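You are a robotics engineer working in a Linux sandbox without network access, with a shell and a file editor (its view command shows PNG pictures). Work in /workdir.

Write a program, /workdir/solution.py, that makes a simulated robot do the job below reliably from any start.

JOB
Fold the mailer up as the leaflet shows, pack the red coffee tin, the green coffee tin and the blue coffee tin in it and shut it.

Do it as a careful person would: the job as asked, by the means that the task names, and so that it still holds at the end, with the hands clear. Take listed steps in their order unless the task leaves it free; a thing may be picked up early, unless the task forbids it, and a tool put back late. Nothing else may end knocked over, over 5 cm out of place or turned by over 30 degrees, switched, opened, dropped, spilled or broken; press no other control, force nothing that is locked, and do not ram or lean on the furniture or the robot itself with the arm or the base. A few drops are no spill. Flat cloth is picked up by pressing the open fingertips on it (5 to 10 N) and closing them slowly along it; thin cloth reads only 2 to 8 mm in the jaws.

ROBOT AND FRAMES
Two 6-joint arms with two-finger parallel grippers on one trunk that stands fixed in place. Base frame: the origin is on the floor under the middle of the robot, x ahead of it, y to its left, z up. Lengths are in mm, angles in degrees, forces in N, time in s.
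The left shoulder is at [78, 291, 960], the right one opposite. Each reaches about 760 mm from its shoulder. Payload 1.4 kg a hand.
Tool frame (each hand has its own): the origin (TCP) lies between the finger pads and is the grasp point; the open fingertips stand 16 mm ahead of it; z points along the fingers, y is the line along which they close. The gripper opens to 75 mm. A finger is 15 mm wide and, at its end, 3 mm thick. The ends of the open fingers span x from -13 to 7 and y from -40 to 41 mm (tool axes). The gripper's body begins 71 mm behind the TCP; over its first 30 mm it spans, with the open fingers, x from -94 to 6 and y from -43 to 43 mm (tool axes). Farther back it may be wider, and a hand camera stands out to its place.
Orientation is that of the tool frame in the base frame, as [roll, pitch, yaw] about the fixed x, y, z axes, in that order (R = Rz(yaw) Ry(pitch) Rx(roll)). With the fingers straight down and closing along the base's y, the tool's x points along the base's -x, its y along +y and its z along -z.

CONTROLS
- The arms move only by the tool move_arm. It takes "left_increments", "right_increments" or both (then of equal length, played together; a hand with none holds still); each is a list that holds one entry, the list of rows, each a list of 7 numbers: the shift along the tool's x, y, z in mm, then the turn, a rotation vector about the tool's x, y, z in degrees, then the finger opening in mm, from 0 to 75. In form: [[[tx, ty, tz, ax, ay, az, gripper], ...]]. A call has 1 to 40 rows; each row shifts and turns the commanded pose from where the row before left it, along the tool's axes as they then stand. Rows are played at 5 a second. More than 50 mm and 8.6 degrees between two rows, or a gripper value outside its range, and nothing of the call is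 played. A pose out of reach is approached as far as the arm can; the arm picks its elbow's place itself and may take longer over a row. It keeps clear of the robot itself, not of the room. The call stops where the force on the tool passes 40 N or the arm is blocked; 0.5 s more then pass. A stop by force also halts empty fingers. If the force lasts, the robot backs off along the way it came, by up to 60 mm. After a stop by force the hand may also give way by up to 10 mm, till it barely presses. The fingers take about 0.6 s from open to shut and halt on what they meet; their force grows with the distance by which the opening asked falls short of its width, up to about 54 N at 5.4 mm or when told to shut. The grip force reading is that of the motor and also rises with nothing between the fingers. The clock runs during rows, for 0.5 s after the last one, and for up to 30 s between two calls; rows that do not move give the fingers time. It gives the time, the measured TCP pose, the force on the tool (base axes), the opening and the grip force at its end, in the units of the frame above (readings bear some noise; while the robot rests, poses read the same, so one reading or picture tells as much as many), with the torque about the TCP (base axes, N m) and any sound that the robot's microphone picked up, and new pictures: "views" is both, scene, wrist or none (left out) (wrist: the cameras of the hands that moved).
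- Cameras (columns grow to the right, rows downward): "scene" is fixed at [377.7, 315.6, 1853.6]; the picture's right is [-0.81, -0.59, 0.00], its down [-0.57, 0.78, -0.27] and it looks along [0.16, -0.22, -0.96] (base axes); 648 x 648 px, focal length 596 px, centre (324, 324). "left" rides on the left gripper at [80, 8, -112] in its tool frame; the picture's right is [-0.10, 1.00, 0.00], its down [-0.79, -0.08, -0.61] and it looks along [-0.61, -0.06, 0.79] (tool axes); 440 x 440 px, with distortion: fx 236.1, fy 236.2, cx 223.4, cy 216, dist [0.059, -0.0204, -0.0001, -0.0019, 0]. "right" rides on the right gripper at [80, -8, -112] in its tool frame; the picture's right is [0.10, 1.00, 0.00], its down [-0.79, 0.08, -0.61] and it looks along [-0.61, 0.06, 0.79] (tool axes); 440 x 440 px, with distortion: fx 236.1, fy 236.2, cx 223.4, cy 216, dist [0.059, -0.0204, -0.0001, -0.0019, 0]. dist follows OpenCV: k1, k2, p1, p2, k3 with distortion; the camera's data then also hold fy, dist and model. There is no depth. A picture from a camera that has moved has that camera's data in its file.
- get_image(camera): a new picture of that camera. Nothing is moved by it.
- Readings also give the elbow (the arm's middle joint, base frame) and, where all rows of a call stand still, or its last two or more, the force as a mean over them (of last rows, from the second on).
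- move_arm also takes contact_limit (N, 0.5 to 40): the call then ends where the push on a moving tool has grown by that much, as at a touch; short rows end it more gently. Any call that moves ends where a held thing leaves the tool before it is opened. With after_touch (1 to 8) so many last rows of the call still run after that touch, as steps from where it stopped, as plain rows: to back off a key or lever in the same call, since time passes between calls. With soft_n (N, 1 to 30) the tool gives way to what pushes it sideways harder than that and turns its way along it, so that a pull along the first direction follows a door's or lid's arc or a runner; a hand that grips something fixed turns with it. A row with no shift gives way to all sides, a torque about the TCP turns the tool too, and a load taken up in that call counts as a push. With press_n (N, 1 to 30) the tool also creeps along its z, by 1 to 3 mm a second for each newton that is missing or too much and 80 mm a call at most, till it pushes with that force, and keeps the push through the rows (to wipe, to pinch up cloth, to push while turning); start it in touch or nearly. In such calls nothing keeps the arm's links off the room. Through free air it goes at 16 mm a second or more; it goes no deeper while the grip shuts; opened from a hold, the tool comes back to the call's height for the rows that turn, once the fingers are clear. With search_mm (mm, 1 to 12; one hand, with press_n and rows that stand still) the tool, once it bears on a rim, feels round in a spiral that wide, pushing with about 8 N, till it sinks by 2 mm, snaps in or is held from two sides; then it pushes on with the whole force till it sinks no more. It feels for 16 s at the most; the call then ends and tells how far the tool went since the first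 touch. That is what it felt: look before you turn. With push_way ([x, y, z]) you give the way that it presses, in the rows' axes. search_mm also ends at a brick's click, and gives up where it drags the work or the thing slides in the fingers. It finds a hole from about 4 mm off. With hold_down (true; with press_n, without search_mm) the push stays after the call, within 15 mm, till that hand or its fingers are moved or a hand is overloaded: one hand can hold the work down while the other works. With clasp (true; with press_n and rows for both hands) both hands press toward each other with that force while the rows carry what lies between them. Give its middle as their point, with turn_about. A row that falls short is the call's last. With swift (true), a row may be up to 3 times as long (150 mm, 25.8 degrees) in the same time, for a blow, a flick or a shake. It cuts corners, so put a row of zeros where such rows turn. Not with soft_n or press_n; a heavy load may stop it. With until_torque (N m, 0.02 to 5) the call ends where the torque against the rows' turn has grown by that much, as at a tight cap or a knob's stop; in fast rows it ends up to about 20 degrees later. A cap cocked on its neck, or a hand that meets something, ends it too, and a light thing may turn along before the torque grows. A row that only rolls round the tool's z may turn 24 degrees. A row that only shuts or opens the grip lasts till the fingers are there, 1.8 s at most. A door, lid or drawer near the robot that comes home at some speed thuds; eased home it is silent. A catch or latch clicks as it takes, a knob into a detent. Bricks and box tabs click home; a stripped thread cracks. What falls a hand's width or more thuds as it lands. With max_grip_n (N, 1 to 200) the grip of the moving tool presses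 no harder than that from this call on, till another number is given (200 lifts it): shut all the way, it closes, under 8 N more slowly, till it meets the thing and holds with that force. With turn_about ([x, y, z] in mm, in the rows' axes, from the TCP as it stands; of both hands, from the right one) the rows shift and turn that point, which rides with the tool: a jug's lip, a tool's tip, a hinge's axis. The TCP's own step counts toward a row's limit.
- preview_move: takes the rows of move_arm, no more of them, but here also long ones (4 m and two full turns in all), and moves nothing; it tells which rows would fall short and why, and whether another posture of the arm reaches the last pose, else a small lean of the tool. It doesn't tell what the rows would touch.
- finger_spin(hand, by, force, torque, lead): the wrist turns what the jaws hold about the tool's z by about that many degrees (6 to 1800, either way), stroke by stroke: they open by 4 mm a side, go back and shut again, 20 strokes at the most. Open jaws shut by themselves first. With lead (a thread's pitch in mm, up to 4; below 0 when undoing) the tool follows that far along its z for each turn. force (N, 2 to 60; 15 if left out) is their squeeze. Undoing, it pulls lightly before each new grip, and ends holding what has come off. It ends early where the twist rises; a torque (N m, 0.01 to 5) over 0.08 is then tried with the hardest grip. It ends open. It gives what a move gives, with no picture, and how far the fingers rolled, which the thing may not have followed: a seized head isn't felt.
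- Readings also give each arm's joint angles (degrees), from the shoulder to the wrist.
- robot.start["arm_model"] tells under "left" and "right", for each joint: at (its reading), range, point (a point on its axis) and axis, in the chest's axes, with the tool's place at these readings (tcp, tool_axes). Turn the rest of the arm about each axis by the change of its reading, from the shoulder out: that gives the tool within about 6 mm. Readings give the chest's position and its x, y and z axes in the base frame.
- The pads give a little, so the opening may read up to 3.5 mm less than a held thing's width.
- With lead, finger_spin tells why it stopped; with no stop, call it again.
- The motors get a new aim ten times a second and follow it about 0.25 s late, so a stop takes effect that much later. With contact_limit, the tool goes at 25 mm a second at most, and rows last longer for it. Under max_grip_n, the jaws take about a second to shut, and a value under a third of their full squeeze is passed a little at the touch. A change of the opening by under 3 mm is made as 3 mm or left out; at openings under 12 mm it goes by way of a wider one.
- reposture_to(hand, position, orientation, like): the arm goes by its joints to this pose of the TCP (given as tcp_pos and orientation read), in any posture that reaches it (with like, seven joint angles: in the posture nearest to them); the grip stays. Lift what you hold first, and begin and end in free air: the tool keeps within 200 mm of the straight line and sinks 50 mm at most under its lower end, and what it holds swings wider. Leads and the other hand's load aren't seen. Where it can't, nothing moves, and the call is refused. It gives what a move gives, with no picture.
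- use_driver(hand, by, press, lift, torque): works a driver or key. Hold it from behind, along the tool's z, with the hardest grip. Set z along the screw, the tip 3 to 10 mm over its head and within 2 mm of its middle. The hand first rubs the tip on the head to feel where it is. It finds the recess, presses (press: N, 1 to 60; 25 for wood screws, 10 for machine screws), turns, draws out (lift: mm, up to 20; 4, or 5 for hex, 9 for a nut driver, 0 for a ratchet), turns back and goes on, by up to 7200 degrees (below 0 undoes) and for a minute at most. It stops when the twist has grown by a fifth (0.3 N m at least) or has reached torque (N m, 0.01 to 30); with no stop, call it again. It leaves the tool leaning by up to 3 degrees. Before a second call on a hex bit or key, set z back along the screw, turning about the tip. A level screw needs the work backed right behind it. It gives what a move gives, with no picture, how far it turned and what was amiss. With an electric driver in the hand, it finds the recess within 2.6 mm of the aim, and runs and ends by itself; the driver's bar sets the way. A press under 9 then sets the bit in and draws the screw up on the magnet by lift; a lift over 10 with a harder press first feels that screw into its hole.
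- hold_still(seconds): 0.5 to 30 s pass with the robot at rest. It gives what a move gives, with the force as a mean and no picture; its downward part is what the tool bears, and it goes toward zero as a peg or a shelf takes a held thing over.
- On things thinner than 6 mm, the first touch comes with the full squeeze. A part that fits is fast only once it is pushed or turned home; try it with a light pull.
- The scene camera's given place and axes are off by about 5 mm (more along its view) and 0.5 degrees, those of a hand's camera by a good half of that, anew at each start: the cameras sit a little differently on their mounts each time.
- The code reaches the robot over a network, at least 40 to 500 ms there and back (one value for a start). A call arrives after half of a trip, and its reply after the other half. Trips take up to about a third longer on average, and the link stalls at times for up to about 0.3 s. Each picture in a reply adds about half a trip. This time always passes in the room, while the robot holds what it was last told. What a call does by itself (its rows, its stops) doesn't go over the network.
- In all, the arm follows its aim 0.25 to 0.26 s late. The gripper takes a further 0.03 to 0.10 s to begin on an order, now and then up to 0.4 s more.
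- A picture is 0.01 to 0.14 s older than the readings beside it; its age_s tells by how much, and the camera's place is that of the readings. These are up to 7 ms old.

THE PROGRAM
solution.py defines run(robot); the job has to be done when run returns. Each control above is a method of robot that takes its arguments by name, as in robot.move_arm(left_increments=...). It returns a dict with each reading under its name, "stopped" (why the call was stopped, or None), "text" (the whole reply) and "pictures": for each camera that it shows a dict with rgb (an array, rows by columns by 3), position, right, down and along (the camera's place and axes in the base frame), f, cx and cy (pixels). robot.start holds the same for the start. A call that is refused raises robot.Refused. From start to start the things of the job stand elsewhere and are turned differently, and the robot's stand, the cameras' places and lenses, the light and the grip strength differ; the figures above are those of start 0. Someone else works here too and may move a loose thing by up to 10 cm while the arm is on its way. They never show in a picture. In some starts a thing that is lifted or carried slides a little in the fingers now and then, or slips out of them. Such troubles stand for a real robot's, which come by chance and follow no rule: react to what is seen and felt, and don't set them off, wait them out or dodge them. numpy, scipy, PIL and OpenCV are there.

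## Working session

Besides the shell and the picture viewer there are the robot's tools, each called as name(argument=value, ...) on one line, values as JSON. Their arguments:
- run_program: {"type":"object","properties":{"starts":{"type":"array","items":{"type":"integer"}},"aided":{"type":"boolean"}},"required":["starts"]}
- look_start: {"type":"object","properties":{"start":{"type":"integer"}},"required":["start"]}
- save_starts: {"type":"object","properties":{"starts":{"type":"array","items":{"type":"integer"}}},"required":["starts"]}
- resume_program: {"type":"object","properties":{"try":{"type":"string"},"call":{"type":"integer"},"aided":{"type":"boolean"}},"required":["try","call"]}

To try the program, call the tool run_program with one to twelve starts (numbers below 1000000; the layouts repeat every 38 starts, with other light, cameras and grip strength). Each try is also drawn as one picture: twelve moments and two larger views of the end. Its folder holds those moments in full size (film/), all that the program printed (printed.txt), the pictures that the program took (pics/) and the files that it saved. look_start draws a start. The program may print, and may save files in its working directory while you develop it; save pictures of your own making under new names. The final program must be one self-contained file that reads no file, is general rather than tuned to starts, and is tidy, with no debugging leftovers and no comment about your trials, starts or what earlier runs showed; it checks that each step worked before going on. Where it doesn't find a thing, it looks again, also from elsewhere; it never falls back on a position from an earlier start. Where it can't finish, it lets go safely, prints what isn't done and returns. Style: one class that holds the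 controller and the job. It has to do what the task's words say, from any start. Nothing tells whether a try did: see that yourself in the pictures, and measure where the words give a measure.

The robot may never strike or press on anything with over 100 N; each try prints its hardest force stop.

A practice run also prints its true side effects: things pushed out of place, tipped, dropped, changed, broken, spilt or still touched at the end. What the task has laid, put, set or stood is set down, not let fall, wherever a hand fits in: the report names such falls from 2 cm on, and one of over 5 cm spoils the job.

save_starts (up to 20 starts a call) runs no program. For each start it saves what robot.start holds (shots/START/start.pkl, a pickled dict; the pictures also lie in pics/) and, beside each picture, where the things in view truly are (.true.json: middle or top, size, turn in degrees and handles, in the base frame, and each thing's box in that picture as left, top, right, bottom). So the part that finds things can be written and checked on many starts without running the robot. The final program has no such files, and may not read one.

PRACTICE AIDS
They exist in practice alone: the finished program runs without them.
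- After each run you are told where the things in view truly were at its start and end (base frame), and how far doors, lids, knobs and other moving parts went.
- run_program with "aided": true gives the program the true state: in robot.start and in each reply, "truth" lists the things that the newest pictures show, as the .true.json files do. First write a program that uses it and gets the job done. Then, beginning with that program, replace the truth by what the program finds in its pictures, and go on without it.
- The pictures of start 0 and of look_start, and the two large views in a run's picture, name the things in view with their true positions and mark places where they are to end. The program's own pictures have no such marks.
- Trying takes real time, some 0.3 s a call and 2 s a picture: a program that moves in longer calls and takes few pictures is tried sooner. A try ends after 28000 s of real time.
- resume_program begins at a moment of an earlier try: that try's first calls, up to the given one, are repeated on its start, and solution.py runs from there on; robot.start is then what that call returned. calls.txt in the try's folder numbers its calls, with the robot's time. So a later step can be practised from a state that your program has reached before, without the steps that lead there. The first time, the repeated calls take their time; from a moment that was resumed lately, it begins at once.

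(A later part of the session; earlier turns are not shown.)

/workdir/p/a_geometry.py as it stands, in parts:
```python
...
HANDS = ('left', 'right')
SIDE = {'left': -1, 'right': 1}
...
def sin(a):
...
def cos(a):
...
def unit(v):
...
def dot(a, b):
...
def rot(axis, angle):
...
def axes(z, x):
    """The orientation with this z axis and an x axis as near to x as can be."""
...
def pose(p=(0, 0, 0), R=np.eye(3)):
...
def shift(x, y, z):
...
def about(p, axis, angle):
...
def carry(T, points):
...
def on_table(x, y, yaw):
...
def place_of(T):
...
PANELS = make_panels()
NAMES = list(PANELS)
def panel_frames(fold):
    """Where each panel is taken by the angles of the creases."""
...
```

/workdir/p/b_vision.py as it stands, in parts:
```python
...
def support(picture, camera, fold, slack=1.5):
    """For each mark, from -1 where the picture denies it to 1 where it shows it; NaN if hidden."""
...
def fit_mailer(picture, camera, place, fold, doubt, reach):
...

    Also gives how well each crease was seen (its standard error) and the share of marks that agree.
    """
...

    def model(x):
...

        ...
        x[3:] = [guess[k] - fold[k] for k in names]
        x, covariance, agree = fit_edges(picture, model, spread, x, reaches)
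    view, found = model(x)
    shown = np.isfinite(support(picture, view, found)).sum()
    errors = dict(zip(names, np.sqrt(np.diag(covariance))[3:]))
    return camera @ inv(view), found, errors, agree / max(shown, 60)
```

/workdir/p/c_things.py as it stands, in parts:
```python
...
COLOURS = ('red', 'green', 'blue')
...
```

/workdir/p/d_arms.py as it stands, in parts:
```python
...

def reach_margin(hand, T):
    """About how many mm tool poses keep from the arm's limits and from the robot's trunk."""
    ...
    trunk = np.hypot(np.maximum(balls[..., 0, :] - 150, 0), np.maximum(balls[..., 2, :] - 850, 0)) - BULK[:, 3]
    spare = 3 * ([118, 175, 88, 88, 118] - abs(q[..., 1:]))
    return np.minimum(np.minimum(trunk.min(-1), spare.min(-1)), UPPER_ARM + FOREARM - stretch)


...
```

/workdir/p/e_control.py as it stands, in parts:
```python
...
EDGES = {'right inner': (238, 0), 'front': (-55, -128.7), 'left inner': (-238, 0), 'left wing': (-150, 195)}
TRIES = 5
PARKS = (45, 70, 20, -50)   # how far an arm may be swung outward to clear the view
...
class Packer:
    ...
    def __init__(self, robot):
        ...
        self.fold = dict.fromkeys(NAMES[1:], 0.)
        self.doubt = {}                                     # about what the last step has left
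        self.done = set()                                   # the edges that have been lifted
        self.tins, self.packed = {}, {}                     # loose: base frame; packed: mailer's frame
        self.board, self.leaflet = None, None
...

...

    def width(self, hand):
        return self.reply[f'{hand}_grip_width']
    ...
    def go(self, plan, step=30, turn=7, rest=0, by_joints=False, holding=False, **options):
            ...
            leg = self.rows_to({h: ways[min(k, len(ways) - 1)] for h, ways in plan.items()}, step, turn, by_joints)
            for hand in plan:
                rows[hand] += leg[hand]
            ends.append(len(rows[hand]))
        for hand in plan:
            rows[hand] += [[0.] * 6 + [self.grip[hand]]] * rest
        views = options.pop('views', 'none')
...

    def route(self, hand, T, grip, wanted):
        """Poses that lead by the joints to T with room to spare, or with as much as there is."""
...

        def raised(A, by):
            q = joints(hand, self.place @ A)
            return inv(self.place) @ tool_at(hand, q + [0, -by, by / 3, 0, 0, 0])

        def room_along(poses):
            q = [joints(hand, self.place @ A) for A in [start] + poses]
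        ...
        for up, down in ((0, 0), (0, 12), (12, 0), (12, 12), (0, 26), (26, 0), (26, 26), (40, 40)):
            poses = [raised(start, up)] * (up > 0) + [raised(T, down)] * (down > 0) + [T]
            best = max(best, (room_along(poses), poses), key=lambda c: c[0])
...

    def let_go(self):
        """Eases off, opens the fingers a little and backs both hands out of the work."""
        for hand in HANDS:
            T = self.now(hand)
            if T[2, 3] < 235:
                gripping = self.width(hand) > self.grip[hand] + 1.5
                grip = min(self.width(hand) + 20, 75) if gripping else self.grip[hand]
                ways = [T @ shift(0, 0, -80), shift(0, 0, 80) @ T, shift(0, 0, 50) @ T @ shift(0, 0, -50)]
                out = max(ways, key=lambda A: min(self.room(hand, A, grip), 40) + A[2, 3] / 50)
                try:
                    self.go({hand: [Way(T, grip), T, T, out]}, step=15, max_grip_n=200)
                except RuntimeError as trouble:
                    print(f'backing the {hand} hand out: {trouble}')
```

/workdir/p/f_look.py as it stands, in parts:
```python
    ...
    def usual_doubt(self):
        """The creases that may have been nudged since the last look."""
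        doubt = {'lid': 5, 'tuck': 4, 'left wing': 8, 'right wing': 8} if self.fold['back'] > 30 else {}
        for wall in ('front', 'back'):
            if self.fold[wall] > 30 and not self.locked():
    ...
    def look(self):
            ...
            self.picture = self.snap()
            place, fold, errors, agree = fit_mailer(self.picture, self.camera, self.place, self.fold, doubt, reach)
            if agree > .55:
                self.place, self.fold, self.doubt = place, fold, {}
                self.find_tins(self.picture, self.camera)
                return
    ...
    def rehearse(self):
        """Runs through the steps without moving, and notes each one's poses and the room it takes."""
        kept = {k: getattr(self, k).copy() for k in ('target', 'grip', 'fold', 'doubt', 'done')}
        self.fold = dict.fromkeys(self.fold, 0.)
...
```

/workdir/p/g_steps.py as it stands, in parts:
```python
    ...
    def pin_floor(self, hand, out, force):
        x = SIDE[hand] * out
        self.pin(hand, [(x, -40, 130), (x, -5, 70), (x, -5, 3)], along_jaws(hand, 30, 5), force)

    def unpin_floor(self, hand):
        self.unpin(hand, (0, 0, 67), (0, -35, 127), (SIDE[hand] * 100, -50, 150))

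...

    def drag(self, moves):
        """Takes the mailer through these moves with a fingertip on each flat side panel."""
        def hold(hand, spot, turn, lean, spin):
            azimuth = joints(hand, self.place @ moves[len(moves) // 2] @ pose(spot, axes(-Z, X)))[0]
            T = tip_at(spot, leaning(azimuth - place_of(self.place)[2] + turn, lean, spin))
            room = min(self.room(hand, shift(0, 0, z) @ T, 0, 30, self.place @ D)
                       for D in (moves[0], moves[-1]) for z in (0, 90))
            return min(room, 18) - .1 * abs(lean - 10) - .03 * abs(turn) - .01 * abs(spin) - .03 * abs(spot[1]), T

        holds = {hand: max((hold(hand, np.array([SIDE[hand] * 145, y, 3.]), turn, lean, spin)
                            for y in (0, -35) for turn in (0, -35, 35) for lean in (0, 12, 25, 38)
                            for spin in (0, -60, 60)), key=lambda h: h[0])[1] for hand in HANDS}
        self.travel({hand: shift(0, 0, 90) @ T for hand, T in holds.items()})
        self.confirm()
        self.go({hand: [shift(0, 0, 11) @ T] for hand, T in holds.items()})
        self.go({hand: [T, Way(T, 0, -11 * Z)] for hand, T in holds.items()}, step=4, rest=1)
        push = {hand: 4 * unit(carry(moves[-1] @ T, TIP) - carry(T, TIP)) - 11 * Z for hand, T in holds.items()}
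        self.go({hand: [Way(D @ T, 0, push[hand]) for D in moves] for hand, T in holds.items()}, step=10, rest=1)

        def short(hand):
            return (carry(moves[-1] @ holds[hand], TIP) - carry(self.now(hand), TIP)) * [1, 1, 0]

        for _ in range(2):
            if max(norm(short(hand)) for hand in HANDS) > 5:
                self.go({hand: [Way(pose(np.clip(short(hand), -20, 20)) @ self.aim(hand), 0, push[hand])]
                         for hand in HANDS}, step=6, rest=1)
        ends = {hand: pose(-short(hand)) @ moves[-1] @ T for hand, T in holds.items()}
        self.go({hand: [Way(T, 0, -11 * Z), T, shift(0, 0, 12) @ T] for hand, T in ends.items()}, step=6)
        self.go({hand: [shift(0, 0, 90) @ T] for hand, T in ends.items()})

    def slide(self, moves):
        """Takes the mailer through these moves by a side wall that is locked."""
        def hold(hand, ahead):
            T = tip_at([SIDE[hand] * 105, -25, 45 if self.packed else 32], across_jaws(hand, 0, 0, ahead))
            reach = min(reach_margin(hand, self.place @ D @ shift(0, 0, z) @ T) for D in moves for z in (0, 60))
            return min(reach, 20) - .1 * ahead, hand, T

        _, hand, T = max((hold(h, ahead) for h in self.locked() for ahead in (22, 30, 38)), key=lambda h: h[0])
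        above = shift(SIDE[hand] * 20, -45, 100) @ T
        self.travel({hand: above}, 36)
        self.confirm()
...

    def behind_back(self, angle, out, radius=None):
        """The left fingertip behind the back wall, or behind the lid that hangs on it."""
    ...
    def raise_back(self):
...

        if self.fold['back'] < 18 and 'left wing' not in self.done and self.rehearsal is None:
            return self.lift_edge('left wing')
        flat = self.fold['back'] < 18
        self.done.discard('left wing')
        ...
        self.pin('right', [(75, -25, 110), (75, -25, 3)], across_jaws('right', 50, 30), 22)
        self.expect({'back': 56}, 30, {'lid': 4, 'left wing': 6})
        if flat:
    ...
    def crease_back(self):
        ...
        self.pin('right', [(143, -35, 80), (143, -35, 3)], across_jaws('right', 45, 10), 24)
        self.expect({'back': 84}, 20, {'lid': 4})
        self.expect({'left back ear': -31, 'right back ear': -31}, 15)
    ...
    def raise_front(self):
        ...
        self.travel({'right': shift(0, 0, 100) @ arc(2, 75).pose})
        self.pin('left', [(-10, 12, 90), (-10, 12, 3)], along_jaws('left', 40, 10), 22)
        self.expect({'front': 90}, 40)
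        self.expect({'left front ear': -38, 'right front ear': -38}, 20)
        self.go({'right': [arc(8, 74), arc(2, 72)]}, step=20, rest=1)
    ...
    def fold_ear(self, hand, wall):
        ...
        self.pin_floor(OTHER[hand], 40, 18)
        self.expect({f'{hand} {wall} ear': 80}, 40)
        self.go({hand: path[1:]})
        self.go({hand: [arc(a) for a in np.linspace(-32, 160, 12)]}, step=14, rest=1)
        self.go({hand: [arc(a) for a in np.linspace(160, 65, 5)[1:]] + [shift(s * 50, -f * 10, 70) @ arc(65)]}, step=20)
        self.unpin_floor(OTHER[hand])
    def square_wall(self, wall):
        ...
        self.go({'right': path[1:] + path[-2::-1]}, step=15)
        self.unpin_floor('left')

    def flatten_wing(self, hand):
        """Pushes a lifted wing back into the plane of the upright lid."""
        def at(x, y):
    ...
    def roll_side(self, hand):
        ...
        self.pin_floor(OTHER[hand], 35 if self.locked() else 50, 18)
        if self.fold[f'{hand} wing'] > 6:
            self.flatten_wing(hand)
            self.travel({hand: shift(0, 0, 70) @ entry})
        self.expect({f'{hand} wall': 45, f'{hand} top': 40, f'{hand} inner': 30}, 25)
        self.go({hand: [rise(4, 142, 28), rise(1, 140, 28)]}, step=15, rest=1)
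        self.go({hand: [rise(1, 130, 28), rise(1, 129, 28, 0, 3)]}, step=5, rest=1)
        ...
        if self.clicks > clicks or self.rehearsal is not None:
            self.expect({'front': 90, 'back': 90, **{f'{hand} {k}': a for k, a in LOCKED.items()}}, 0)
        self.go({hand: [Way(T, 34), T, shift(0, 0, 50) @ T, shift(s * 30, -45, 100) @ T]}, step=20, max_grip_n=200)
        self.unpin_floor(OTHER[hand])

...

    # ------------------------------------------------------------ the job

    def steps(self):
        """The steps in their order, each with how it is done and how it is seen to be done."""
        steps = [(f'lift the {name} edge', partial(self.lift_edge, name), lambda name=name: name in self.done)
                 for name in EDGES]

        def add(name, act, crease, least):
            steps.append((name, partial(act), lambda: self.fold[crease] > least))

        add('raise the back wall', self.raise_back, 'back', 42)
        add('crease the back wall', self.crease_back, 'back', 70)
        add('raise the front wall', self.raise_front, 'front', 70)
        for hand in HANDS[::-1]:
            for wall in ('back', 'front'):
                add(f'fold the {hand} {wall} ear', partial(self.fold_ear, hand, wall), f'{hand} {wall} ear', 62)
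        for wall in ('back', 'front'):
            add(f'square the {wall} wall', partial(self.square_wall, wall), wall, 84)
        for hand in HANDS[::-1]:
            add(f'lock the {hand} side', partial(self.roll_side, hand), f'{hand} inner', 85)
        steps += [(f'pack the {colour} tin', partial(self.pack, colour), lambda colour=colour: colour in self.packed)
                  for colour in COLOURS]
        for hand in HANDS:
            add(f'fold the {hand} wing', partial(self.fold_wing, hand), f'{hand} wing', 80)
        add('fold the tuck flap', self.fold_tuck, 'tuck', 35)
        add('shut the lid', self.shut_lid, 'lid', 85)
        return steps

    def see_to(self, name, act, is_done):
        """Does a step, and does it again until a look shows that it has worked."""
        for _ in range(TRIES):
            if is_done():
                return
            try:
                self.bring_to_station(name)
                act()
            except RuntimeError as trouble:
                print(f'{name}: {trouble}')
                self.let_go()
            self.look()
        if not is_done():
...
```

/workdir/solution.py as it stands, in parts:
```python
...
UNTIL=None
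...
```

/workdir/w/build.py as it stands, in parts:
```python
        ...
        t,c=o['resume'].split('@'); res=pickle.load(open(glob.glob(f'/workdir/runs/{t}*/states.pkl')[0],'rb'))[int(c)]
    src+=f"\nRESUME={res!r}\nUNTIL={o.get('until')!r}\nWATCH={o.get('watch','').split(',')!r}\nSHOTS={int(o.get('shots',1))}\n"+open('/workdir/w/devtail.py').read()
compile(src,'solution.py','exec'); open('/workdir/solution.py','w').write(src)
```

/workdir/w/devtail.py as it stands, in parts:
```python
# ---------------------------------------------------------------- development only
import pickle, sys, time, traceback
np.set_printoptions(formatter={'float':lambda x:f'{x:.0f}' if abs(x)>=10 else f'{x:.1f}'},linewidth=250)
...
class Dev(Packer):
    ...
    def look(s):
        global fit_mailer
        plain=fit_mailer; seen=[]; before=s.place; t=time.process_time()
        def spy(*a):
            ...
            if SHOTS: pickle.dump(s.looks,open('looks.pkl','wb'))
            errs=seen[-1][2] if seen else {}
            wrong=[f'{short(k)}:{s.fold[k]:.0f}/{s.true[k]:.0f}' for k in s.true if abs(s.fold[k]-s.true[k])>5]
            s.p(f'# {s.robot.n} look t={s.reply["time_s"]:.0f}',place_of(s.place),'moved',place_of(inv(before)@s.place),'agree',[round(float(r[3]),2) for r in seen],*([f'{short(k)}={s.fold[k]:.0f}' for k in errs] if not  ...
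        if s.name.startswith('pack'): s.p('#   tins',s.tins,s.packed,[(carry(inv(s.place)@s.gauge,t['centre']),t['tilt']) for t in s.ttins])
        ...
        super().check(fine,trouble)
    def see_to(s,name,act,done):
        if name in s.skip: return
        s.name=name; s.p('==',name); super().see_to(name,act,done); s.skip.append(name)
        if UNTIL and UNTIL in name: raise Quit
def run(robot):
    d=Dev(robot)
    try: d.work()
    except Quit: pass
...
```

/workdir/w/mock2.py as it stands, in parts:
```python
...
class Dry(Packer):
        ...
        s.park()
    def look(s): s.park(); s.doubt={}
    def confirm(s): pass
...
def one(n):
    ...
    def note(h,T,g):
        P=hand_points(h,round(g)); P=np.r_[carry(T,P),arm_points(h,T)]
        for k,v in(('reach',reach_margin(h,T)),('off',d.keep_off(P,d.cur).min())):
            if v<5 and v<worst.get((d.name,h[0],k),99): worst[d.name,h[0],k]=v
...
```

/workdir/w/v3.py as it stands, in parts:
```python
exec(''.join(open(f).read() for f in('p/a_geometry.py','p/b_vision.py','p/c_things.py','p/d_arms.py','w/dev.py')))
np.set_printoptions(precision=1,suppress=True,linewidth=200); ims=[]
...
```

```bash
cd /workdir; cat > w/env.py <<'E'
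import glob,pickle,sys
exec(''.join(open(f).read() for f in sorted(glob.glob('/workdir/p/[a-g]_*.py'))))
np.set_printoptions(formatter={'float':lambda x:f'{x:.0f}'},linewidth=200)
class R0:
    start=pickle.load(open('/workdir/shots/0/start.pkl','rb'))
def state(run,call):
    d=Packer(R0); st=pickle.loads(pickle.load(open(f'/workdir/runs/{run}/states.pkl','rb'))[call]); d.__dict__.update(st); return d
E
cat > w/t1.py <<'E'
exec(open('/workdir/w/env.py').read())
d=state('050_start0',161); d.fold.update(back=88,lid=1,tuck=0); d.fold['left wing']=26; d.fold['right wing']=0
for place in ((408,190,-77),(400,130,-80),(420,120,-90),(380,20,-105),(360,230,-75)):
    d.place=on_table(*place); print(place)
    for x,y,lean,ahead in ((-10,12,40,10),(-10,12,40,20),(-10,10,30,20),(-30,12,50,20),(-40,-5,30,5),(-40,-5,30,15),(-40,-5,40,15)):
        R=along_jaws('left',lean,ahead)
        print('  ',x,y,lean,ahead,[round(d.room('left',tip_at([x,y+dy,z],R),0,30)) for dy,z in ((0,3),(-3,30),(0,60),(0,90),(-20,70),(-45,120))], round(float(reach_margin('left',d.place@tip_at([x,y,3],R)))))
E
python3 w/t1.py
```

```text
(408, 190, -77)
   -10 12 40 10 [5, 8, 6, 14, 26, 63] 128
   -10 12 40 20 [19, 39, 30, 27, 48, 69] 99
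   -10 10 30 20 [23, 45, 34, 34, 53, 78] 105
   -30 12 50 20 [1, 21, 26, 27, 44, 68] 96
   -40 -5 30 5 [7, 11, 8, 18, 29, 74] 134
   -40 -5 30 15 [25, 43, 41, 48, 62, 93] 102
   -40 -5 40 15 [20, 40, 39, 42, 58, 86] 97
(400, 130, -80)
   -10 12 40 10 [7, 11, 8, 21, 30, 63] 129
   -10 12 40 20 [19, 39, 30, 27, 48, 69] 102
   -10 10 30 20 [23, 45, 34, 34, 53, 78] 113
   -30 12 50 20 [1, 22, 26, 27, 44, 68] 92
   -40 -5 30 5 [9, 13, 10, 24, 31, 80] 136
   -40 -5 30 15 [25, 46, 44, 48, 66, 93] 106
   -40 -5 40 15 [20, 42, 40, 42, 58, 86] 96
(420, 120, -90)
   -10 12 40 10 [4, 8, 5, 11, 26, 63] 138
   -10 12 40 20 [19, 39, 30, 27, 48, 69] 132
   -10 10 30 20 [23, 45, 34, 34, 53, 78] 137
   -30 12 50 20 [1, 18, 26, 27, 44, 68] 115
   -40 -5 30 5 [7, 10, 8, 15, 29, 71] 134
   -40 -5 30 15 [25, 42, 40, 47, 61, 93] 136
   -40 -5 40 15 [20, 37, 39, 42, 58, 86] 123
(380, 20, -105)
   -10 12 40 10 [4, 8, 5, 12, 26, 63] 139
   -10 12 40 20 [19, 39, 30, 27, 48, 69] 138
   -10 10 30 20 [23, 45, 34, 34, 53, 78] 147
   -30 12 50 20 [1, 19, 26, 27, 44, 68] 118
   -40 -5 30 5 [7, 11, 8, 16, 29, 71] 135
   -40 -5 30 15 [25, 42, 40, 47, 61, 93] 137
   -40 -5 40 15 [20, 38, 39, 42, 58, 86] 125
(360, 230, -75)
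   -10 12 40 10 [4, 7, 5, 9, 26, 63] 92
   -10 12 40 20 [19, 38, 30, 27, 48, 65] 63
   -10 10 30 20 [23, 45, 34, 34, 53, 73] 66
   -30 12 50 20 [1, 11, 26, 27, 44, 64] 69
   -40 -5 30 5 [7, 11, 8, 14, 29, 70] 98
   -40 -5 30 15 [25, 42, 40, 45, 61, 76] 67
   -40 -5 40 15 [17, 32, 40, 42, 58, 71] 66
```

```bash
cd /workdir; cat > w/t1.py <<'E'
exec(open('/workdir/w/env.py').read())
d=state('050_start0',161); d.fold.update(back=90,lid=2,tuck=0,front=90); d.fold['left wing']=26; d.fold['right wing']=0
for h in HANDS:
    for w in ('front','back'): d.fold[f'{h} {w} ear']=88
for hand in HANDS:
  for place in ((408,190,-77),(380,20,-105)):
    d.place=on_table(*place); print(hand,place)
    for x,y,lean,ahead in ((40,-5,30,5),(40,-5,30,10),(40,0,30,12),(40,5,30,15),(40,0,20,12),(40,5,20,15),(40,10,25,18)):
        R=along_jaws(hand,lean,ahead); s=SIDE[hand]
        print('  ',x,y,lean,ahead,[round(d.room(hand,tip_at([s*x,y+dy,z],R),0,30)) for dy,z in ((0,3),(-3,30),(-10,70),(-35,130))], round(float(reach_margin(hand,d.place@tip_at([s*x,y,3],R)))))
E
python3 w/t1.py
```

```text
left (408, 190, -77)
   40 -5 30 5 [-1, 1, 8, 63] 134
   40 -5 30 10 [6, 17, 24, 70] 118
   40 0 30 12 [8, 18, 26, 68] 115
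   40 5 30 15 [10, 23, 31, 67] 110
   40 0 20 12 [9, 20, 28, 69] 126
   40 5 20 15 [9, 25, 33, 68] 120
   40 10 25 18 [10, 25, 37, 67] 109
left (380, 20, -105)
   40 -5 30 5 [-1, 1, 8, 62] 135
   40 -5 30 10 [6, 16, 24, 70] 136
   40 0 30 12 [8, 18, 26, 68] 136
   40 5 30 15 [10, 22, 31, 67] 135
   40 0 20 12 [9, 19, 27, 69] 147
   40 5 20 15 [9, 24, 32, 68] 146
   40 10 25 18 [10, 25, 36, 67] 140
right (408, 190, -77)
   40 -5 30 5 [5, 7, 18, 38] 35
   40 -5 30 10 [6, 24, 34, 55] 52
   40 0 30 12 [8, 25, 36, 58] 55
   40 5 30 15 [10, 24, 40, 65] 61
   40 0 20 12 [9, 27, 27, 30] 29
   40 5 20 15 [9, 30, 34, 36] 35
   40 10 25 18 [10, 25, 44, 57] 54
right (380, 20, -105)
   40 -5 30 5 [13, 21, 36, 63] 145
   40 -5 30 10 [6, 28, 47, 70] 137
   40 0 30 12 [8, 27, 45, 68] 139
   40 5 30 15 [10, 24, 44, 67] 139
   40 0 20 12 [9, 33, 46, 69] 143
   40 5 20 15 [9, 30, 46, 68] 142
   40 10 25 18 [10, 25, 44, 67] 139
```

```bash
cd /workdir; cp -r p w/p_bak7; python3 - <<'E'
import re
def sub(f,a,b,n=1):
    s=open(f).read(); assert s.count(a)>=1,(f,a); 
    if n: assert s.count(a)==n,(f,a,s.count(a))
    open(f,'w').write(s.replace(a,b))
D,E,F,G='p/d_arms.py','p/e_control.py','p/f_look.py','p/g_steps.py'
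# 1 reach with offsets
sub(D,'def reach_margin(hand, T):','def reach_margin(hand, T, offsets):')
sub(D,'abs(q[..., 1:]))','abs(q - offsets)[..., 1:])')
for f in (E,F,G): sub(f,'reach_margin(','self.reach(',0)
sub(E,'''    def width(self, hand):''','''    def reach(self, hand, T):
        return reach_margin(hand, T, self.offsets[hand])

    def width(self, hand):''')
# 2 settle both
sub(E,'''                for hand in plan:
                    self.settle(hand)
                    self.astray |= set() if stopped else {hand}
                self.check(stopped and 'left the tool' in stopped and not holding, stopped or 'out of reach')
''','''                slipped = bool(stopped) and 'left the tool' in stopped
                for hand in HANDS if stopped and not slipped else plan:
                    self.settle(hand)
                self.astray = set(HANDS)
                self.check(slipped and not holding, stopped or 'out of reach')
''')
sub(E,'''        def raised(A, by):
            q = joints(hand, self.place @ A)
            return inv(self.place) @ tool_at(hand, q + [0, -by, by / 3, 0, 0, 0])

''','')
sub(E,'[raised(start, up)] * (up > 0) + [raised(T, down)] * (down > 0)','[self.raised(hand, start, up)] * (up > 0) + [self.raised(hand, T, down)] * (down > 0)')
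sub(E,'''    def route(self''','''    def raised(self, hand, T, by):
        """The pose that the tool has after the arm is swung up at the shoulder."""
        return inv(self.place) @ tool_at(hand, joints(hand, self.place @ T) + [0, -by, by / 3, 0, 0, 0])

    def route(self''')
s=open(E).read(); i=s.index('    def let_go(self):')
open(E,'w').write(s[:i]+'''    def let_go(self):
        """Eases off, opens the fingers a little and backs both hands out of the work."""
        for hand in HANDS:
            T = self.now(hand)
            gripping = self.width(hand) > self.grip[hand] + 1.5
            grip = min(self.width(hand) + 20, 75) if gripping else self.grip[hand]
            if gripping or self.room(hand, T, grip) < 35:
                ways = [T @ shift(0, 0, -80), shift(0, 0, 80) @ T, shift(0, 0, 50) @ T @ shift(0, 0, -50),
                        self.raised(hand, T, 14)]
                out = max(ways, key=lambda A: min(self.room(hand, A, grip), 40) + A[2, 3] / 50)
                try:
                    self.go({hand: [Way(T, grip), T, T, out]}, step=15, by_joints=True, max_grip_n=200)
                except RuntimeError as trouble:
                    print(f'backing the {hand} hand out: {trouble}')
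''')
# pins
sub(G,'''[(x, -40, 130), (x, -5, 70), (x, -5, 3)], along_jaws(hand, 30, 5), force)''','''[(x, -25, 130), (x, 0, 70), (x, 5, 3)], along_jaws(hand, 30, 15), force)''')
sub(G,'self.unpin(hand, (0, 0, 67), (0, -35, 127), (SIDE[hand] * 100, -50, 150))','self.unpin(hand, (0, -5, 67), (0, -30, 127), (SIDE[hand] * 100, -45, 150))')
sub(G,"[(-10, 12, 90), (-10, 12, 3)], along_jaws('left', 40, 10), 22)","[(-12, -5, 110), (-12, 15, 50), (-12, 15, 3)], along_jaws('left', 40, 18), 22)")
s=open(G).read()
i,j=s.index('    def drag(self'),s.index('    def behind_back(')
s=s[:i]+'''    def drag(self, moves):
        """Takes the mailer through these moves with a fingertip on each flat side panel."""
        places = [self.place @ D for D in (moves[0], moves[len(moves) // 2], moves[-1])]

        def way(spot):
            return unit(carry(moves[-1], spot) - spot)

        def hold(hand, spot, turn, lean, spin):
            azimuth = joints(hand, places[1] @ pose(spot, axes(-Z, X)))[0]
            T = tip_at(spot, leaning(azimuth - place_of(self.place)[2] + turn, lean, spin))
            room = min(self.room(hand, shift(0, 0, z) @ T, 0, 30, place)
                       for place, z in zip(places + places[::2], (0, 0, 0, 90, 90)))
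            digging = max(dot(T[:3, 2], way(spot)), 0)
            return min(room, 18) - 30 * digging - .08 * lean - .03 * abs(turn) - .01 * abs(spin) - .03 * abs(spot[1]), T

        holds = {hand: max((hold(hand, np.array([SIDE[hand] * 145, y, 3.]), turn, lean, spin)
                            for y in (0, -45) for lean in (0, 12, 25, 38) for turn in (0, -40, 40)
                            for spin in (0, -60, 60)), key=lambda h: h[0])[1] for hand in HANDS}
        self.travel({hand: shift(0, 0, 90) @ T for hand, T in holds.items()})
        self.confirm()
        self.go({hand: [shift(0, 0, 11) @ T] for hand, T in holds.items()})
        self.go({hand: [T, Way(T, 0, -11 * Z)] for hand, T in holds.items()}, step=4, rest=1)
        push = {hand: 3 * way(carry(T, TIP)) - 11 * Z for hand, T in holds.items()}
        for D in moves[1:] + moves[-1:]:
            self.go({hand: [Way(D @ T, 0, push[hand])] for hand, T in holds.items()}, step=8, rest=1)
            lag = {hand: (carry(D @ T, TIP) - carry(self.now(hand), TIP)) * [1, 1, 0] for hand, T in holds.items()}
            for hand in HANDS:
                change = .25 * lag[hand] + .6 * (self.load(hand)[0][2] - 11) * Z
                push[hand] = np.clip(push[hand] + change, [-12, -12, -20], [12, 12, -4])
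            if max(map(norm, lag.values())) > 25:
                break
        ends = {hand: pose(-lag[hand]) @ D @ T for hand, T in holds.items()}
        self.go({hand: [Way(T, 0, -11 * Z), T, shift(0, 0, 12) @ T] for hand, T in ends.items()}, step=6)
        self.go({hand: [shift(0, 0, 90) @ T] for hand, T in ends.items()})
        return D

    def slide(self, moves):
        """Takes the mailer through these moves by its front wall."""
        places = [self.place @ D for D in (moves[0], moves[len(moves) // 2], moves[-1])]

        def hold(hand, out, lean):
            T = tip_at([SIDE[hand] * out, -66.5, 45], along_jaws(hand, lean))
            room = min(self.room(hand, shift(0, 0, z) @ T, 30, 35, place) for place in places for z in (0, 60))
            return min(room, 16) - .05 * abs(lean - 15) - .05 * abs(out), hand, T

        _, hand, T = max((hold(h, out, lean) for h in HANDS for out in (-45, 45, 65) for lean in (0, 15, 30, 45)),
                         key=lambda h: h[0])
        aside = shift(0, -55 * cos(self.fold['front']), 0)
        self.travel({hand: shift(0, 0, 60) @ aside @ T}, 30)
        self.confirm()
        self.go({hand: [aside @ T, T]}, step=15, rest=1)
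        self.go({hand: [Way(grip=0)]}, rest=4, max_grip_n=20)
        self.go({hand: [D @ T for D in moves]}, step=12, rest=2)
        T = moves[-1] @ T
        self.go({hand: [Way(T, 30), T, T, shift(0, 0, 60) @ T]}, step=20, max_grip_n=200)
        return moves[-1]

    def bring_to_station(self, name):
        """Moves the mailer to where the arms have reach and room for this step."""
        for _ in range(4):
            station = self.choose_station(name)
            if station is None:
                return
            here = place_of(self.place)
            count = 2 + int((norm((station - here)[:2]) + 2.5 * abs(station - here)[2]) / 25)
            moves = [inv(self.place) @ on_table(*(here + (station - here) * t)) for t in np.linspace(0, 1, count)]
            self.place = self.place @ (self.slide if self.fold['front'] > 70 else self.drag)(moves)
            self.look()

    # ------------------------------------------------------------ folding the tray

    def lift_edge(self, name):
        """Bends a flat panel up a little: one finger pins its crease while the other rolls its edge up."""
        panel, roll = PANELS[name], 42
        out, axis = panel.out, np.cross(panel.out, Z)
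        edge = np.array([*EDGES[name], 0.]) + (0, 9, -9)[self.attempt % 3] * axis
        length = dot(edge - panel.hinge, out)
        grip = length + (4, 7)[self.attempt % 2]

        def hold(hand, across, ahead):
            R = rot(axis, -6) @ axes(-across * sin(ahead) - Z * cos(ahead), across)
            inner = np.array([np.interp(ahead, [-10, -5, 5, 10], [-1, 2.5, 2.5, 6]),
                              -np.sign(R[:, 1] @ out) * grip / 2, 14])
            T = tip_at(edge + 7 * out, R, inner * [1, -1, 1])
            rolled = about(edge - grip * out, axis, roll + 6) @ shift(*-7 * out) @ T
            room = min(self.room(hand, A, grip, 45) for A in (T, shift(0, 0, 70) @ T, rolled, shift(0, 0, 40) @ rolled))
            return min(room, 12) - .2 * abs(ahead) + .001 * self.reach(hand, self.place @ T), hand, T, inner

        _, hand, T, inner = max((hold(h, across, ahead) for h in HANDS for across in (axis, -axis)
                                 for ahead in range(-30, 31, 5)), key=lambda h: h[0])
        outer = inner * [1, -1, 1]
        self.travel({hand: shift(0, 0, 70) @ T}, grip)
        self.confirm()
        self.go({hand: [shift(0, 0, 10) @ T]}, rest=1)
        self.go({hand: [T, Way(T, grip, -6 * Z, outer), Way(shift(*-8 * out) @ T, grip, -6 * Z - 4 * out, outer)]},
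                step=3, rest=1)
        for _ in range(4):
            T = self.now(hand)
            self.go({hand: [Way(about(carry(T, outer), axis, .8) @ T, grip, -22 * Z, inner)]}, step=5, rest=1)
            force, torque = self.load(hand)
            if 1000 * dot(torque, axis) < -grip / 7 * max(force[2], 1):
                break
        self.go({hand: [Way(grip=0)]}, rest=6, max_grip_n=11)
        self.check(self.width(hand) > length - 8, 'the edge was missed')
        inner = inner * [1, self.width(hand) / grip, 1]
        pivot = np.r_[carry(self.now(hand), inner)[:2], carry(self.aim(hand), inner)[2]]
        T = tip_at(pivot, self.now(hand)[:3, :3], inner)
        self.expect({name: 14}, 4)
        self.go({hand: [Way(about(pivot, axis, a) @ T, 0, -force * Z, inner)
                        for a, force in ((0, 24), (12, 24), (roll, 26))]}, turn=2.5)
        held, T = self.width(hand) > length - 10, self.aim(hand)
        self.go({hand: [Way(T, 75), shift(0, 0, 6) @ T]}, step=12, rest=1, max_grip_n=200)
        self.go({hand: [shift(0, 0, 40) @ T]})
        self.check(held, 'the edge slipped from the fingers')
        self.done.add(name)

'''+s[j:]
open(G,'w').write(s)
sub(G,'np.linspace(-32, 160, 12)]}','np.linspace(-32, 172, 13)]}')
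sub(G,'np.linspace(160, 65, 5)[1:]','np.linspace(172, 65, 5)[1:]')
sub(G,"ear': 80}, 40)","ear': 86}, 40)")
sub(G,"        if self.fold[f'{hand} wing'] > 6:","        if self.locked() and self.fold[f'{hand} wing'] > 10:")
sub(G,"""        self.unpin_floor('left')

    def flatten""","""        self.unpin_floor('left')
        self.done.add(f'square {wall}')

    def flatten""")
sub(G,"""        self.expect({f'{hand} wall': 45, f'{hand} top': 40, f'{hand} inner': 30}, 25)
""","""        self.done -= {'square back', 'square front'}
        self.expect({f'{hand} wall': 45, f'{hand} top': 25, f'{hand} inner': 25}, 20)
        self.maybe = [{f'{hand} {k}': a for k, a in LOCKED.items()},
                      {f'{hand} wall': 48, f'{hand} top': 45, f'{hand} inner': 50},
                      {f'{hand} wall': 0, f'{hand} top': 0, f'{hand} inner': 0}]
""")
sub(G,"""for k, a in LOCKED.items()}}, 0)
""","""for k, a in LOCKED.items()}}, 0)
            self.maybe = []
""")
s=open(G).read()
i=s.index('    # ------------------------------------------------------------ the job')
s=s[:i]+'''    # ------------------------------------------------------------ the job

    def steps(self):
        """The steps in their order, each with how it is done and how it is seen to be done."""
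        steps = []

        def add(name, is_done, *act):
            steps.append((name, partial(*act), is_done))

        def past(crease, least):
            return lambda: self.fold[crease] > least

        def lifted(name):
            root = {'left wing': 'back', 'front': 'front'}.get(name) or name.replace('inner', 'wall')
            return name in self.done or self.fold[root] > 18

        def squared(wall):
            return self.locked() or f'square {wall}' in self.done and self.fold[wall] > 84

        for name in EDGES:
            add(f'lift the {name} edge', partial(lifted, name), self.lift_edge, name)
        add('raise the back wall', past('back', 42), self.raise_back)
        add('crease the back wall', past('back', 68), self.crease_back)
        add('raise the front wall', past('front', 68), self.raise_front)
        for hand in HANDS[::-1]:
            for wall in ('back', 'front'):
                add(f'fold the {hand} {wall} ear', past(f'{hand} {wall} ear', 62), self.fold_ear, hand, wall)
        for wall in ('back', 'front'):
            add(f'square the {wall} wall', partial(squared, wall), self.square_wall, wall)
        for hand in HANDS[::-1]:
            add(f'lock the {hand} side', past(f'{hand} inner', 85), self.roll_side, hand)
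        for colour in COLOURS:
            add(f'pack the {colour} tin', lambda colour=colour: colour in self.packed, self.pack, colour)
        for hand in HANDS:
            add(f'fold the {hand} wing', past(f'{hand} wing', 80), self.fold_wing, hand)
        add('fold the tuck flap', past('tuck', 35), self.fold_tuck)
        add('shut the lid', past('lid', 85), self.shut_lid)
        return steps

    def undone(self):
        return [(name, act) for name, act, is_done in self.steps() if not is_done()]

    def see_to(self, name, act):
        """Makes one attempt at a step, and looks at what has come of it."""
        self.attempt = self.attempts[name]
        self.attempts[name] += 1
        if self.attempt == TRIES:
            raise LookupError(f'could not {name}')
        try:
            self.bring_to_station(name)
            act()
        except RuntimeError as trouble:
            print(f'{name}: {trouble}')
            self.let_go()
            if self.fold['back'] > 30:
                self.doubt = {'lid': 3, 'tuck': 3, 'left wing': 6, 'right wing': 4, **self.doubt}
        self.look()

    def work(self):
        try:
            self.calibrate()
            self.rehearse()
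            while self.undone():
                self.see_to(*self.undone()[0])
            print('The mailer is folded, packed and shut.')
        except (LookupError, RuntimeError, self.robot.Refused) as trouble:
            self.let_go()
            print(f'Stopped: {trouble}. Not done: {", ".join(name for name, _ in self.undone())}.')


def run(robot):
    Packer(robot).work()
'''
open(G,'w').write(s)
sub(G,'''        if self.fold['back'] < 18 and 'left wing' not in self.done and self.rehearsal is None:
            return self.lift_edge('left wing')
''','')
sub(G,"""        self.expect({'front': 90}, 40)
""","""        self.done.discard('front')
        self.expect({'front': 90}, 40)
""")
sub(G,"self.done -= {'square back', 'square front'}","self.done -= {'square back', 'square front', f'{hand} inner'}")
sub(E,"TRIES = 5","TRIES = 7")
sub(E,"""        self.done = set()                                   # the edges that have been lifted
""","""        self.maybe = []                                     # what else it may have left
        self.done = set()                                   # what is done but hardly shows
        self.attempts, self.attempt = Counter(), 0
""")
sub(F,"""        doubt = {'lid': 5, 'tuck': 4, 'left wing': 8, 'right wing': 8} if self.fold['back'] > 30 else {}
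""","""        doubt = {}
""")
sub(F,"""            place, fold, errors, agree = fit_mailer(self.picture, self.camera, self.place, self.fold, doubt, reach)
            if agree > .55:
                self.place, self.fold, self.doubt = place, fold, {}
""","""            fits = [fit_mailer(self.picture, self.camera, self.place, {**self.fold, **other}, doubt, reach)
                    for other in [{}] + self.maybe]
            place, fold, agree, _ = max(fits, key=lambda fit: fit[3])
            if agree > .55:
                self.place, self.fold, self.doubt, self.maybe = place, fold, {}, []
""")
sub(F,"('target', 'grip', 'fold', 'doubt', 'done')","('target', 'grip', 'fold', 'doubt', 'maybe', 'done')")
B='p/b_vision.py'
sub(B,"Also gives how well each crease was seen (its standard error) and the share of marks that agree.","Also gives the share of the marks that agree, and the sum of their votes.")
sub(B,"""        x, covariance, agree = fit_edges(picture, model, spread, x, reaches)
    view, found = model(x)
    shown = np.isfinite(support(picture, view, found)).sum()
    errors = dict(zip(names, np.sqrt(np.diag(covariance))[3:]))
    return camera @ inv(view), found, errors, agree / max(shown, 60)
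""","""        x, _, agree = fit_edges(picture, model, spread, x, reaches)
    view, found = model(x)
    votes = support(picture, view, found)
    return camera @ inv(view), found, agree / max(np.isfinite(votes).sum(), 60), np.nansum(votes + .4)
""")
sub(G,"{'lid': 4, 'left wing': 6})","{'left wing': 6})")
sub(G,"self.expect({'back': 84}, 20, {'lid': 4})","self.expect({'back': 84}, 20)\n        self.expect({'lid': 2}, 0)")
T='w/devtail.py'
sub(T,"""            errs=seen[-1][2] if seen else {}
""","""            errs=[k for k in s.fold if abs(s.fold[k]-was[k])>.5 or k in asked]
""")
sub(T,"plain=fit_mailer; seen=[];","plain=fit_mailer; seen=[]; was=dict(s.fold); asked=set(s.doubt);")
sub(T,"[round(float(r[3]),2) for r in seen]","' '.join(f'{r[2]:.2f}/{r[3]:.0f}' for r in seen)")
sub(T,"""    def see_to(s,name,act,done):
        if name in s.skip: return
        s.name=name; s.p('==',name); super().see_to(name,act,done); s.skip.append(name)
        if UNTIL and UNTIL in name: raise Quit
def run(robot):
    d=Dev(robot)
""","""    def see_to(s,name,act):
        if UNTIL and UNTIL in name: raise Quit
        s.name=name; s.p('==',name); super().see_to(name,act)
def run(robot):
    global print
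    d=Dev(robot); say=print
    def print(*a,**k):
        if 'file' in k: say(*a,**k)
        elif str(a[0]).startswith(('The mailer is','Stopped','Trace')): say(str(a[0])[:90],file=d.f,flush=True); say(str(a[0])[:90])
""")
sub(T,"import pickle, sys, time, traceback","import pickle, sys, time, traceback, builtins")
sub(T,"say=print\n","say=builtins.print\n")
M='w/mock2.py'
sub(M,"""    def see_to(s,name,act,done):
        s.name=name; super().see_to(name,act,done)""","""    def see_to(s,name,act):
        s.name=name; super().see_to(name,act)""")
sub(M,"reach_margin(h,T)","reach_margin(h,T,0)")
sub(M,"s.park(); s.doubt={}","s.park(); s.doubt={}; s.maybe=[]")
sub(M,"11:68,","11:62,")
E
python3 w/mock2.py 0 13 14 21
```

```text
The mailer is folded, packed and shut.
0 calls 305 t 973 cpu 18 [lift the right inner e: [390 210 -75]] [fold the left front ea: [390 20 -105]] red:r40>table red:r25 green:r25 blue:r35 [fold the left wing: [400 40 -85]]
  tins 2 3
The mailer is folded, packed and shut.
13 calls 285 t 905 cpu 18 [raise the front wall: [420 130 -90]] [pack the red tin: [410 20 -85]] red:r30 green:r5 blue:r0
      lift the right inner edge/r/off:0; crease the back wall/r/off:2;
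The mailer is folded, packed and shut.
14 calls 303 t 934 cpu 16 [lift the right inner e: [410 80 -85]] [square the back wall: [370 80 -90]] red:r25 green:r20 blue:r40>table blue:r10
  tins 2 3
The mailer is folded, packed and shut.
21 calls 309 t 1010 cpu 21 [lift the right inner e: [360 200 -60]] [fold the right back ea: [360 230 -75]] [fold the left front ea: [420 210 -75]] [square the back wall: [350 200 -80]] [lock the right side: [330 250 -65]] [lock the left side: [360 90 -85]] red:r30 green:r25 blue:r5
      lift the right inner edge/l/off:4; crease the back wall/l/reach:4; lock the left side/r/off:2;
```

```bash
cd /workdir; cat > w/ed.py <<'E'
def sub(f,a,b,n=1):
    s=open(f).read(); assert s.count(a)>=1,(f,a)
    if n: assert s.count(a)==n,(f,a,s.count(a))
    open(f,'w').write(s.replace(a,b))
def between(f,a,b,new):
    s=open(f).read(); i=s.index(a); j=s.index(b,i) if b else len(s); open(f,'w').write(s[:i]+new+s[j:])
A,B,C,D,E,F,G=['/workdir/p/'+x+'.py' for x in 'a_geometry b_vision c_things d_arms e_control f_look g_steps'.split()]
T='/workdir/w/devtail.py'
E
python3 - <<'E'
exec(open('/workdir/w/ed.py').read())
between(G,"        def lifted(name):","        def squared(",'''        def lifted(name):
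            corners = carry(panel_frames(self.fold)[NAMES.index(name)], PANELS[name].outline)
            return name in self.done or corners[:, 2].max() > 25

''')
E
python3 w/mock2.py 5 && python3 w/build.py
```

```text
The mailer is folded, packed and shut.
5 calls 294 t 931 cpu 15 [lift the right inner e: [400 170 -75]] [square the back wall: [380 50 -95]] red:r35 green:r25 blue:r35 [fold the tuck flap: [390 40 -80]]
```

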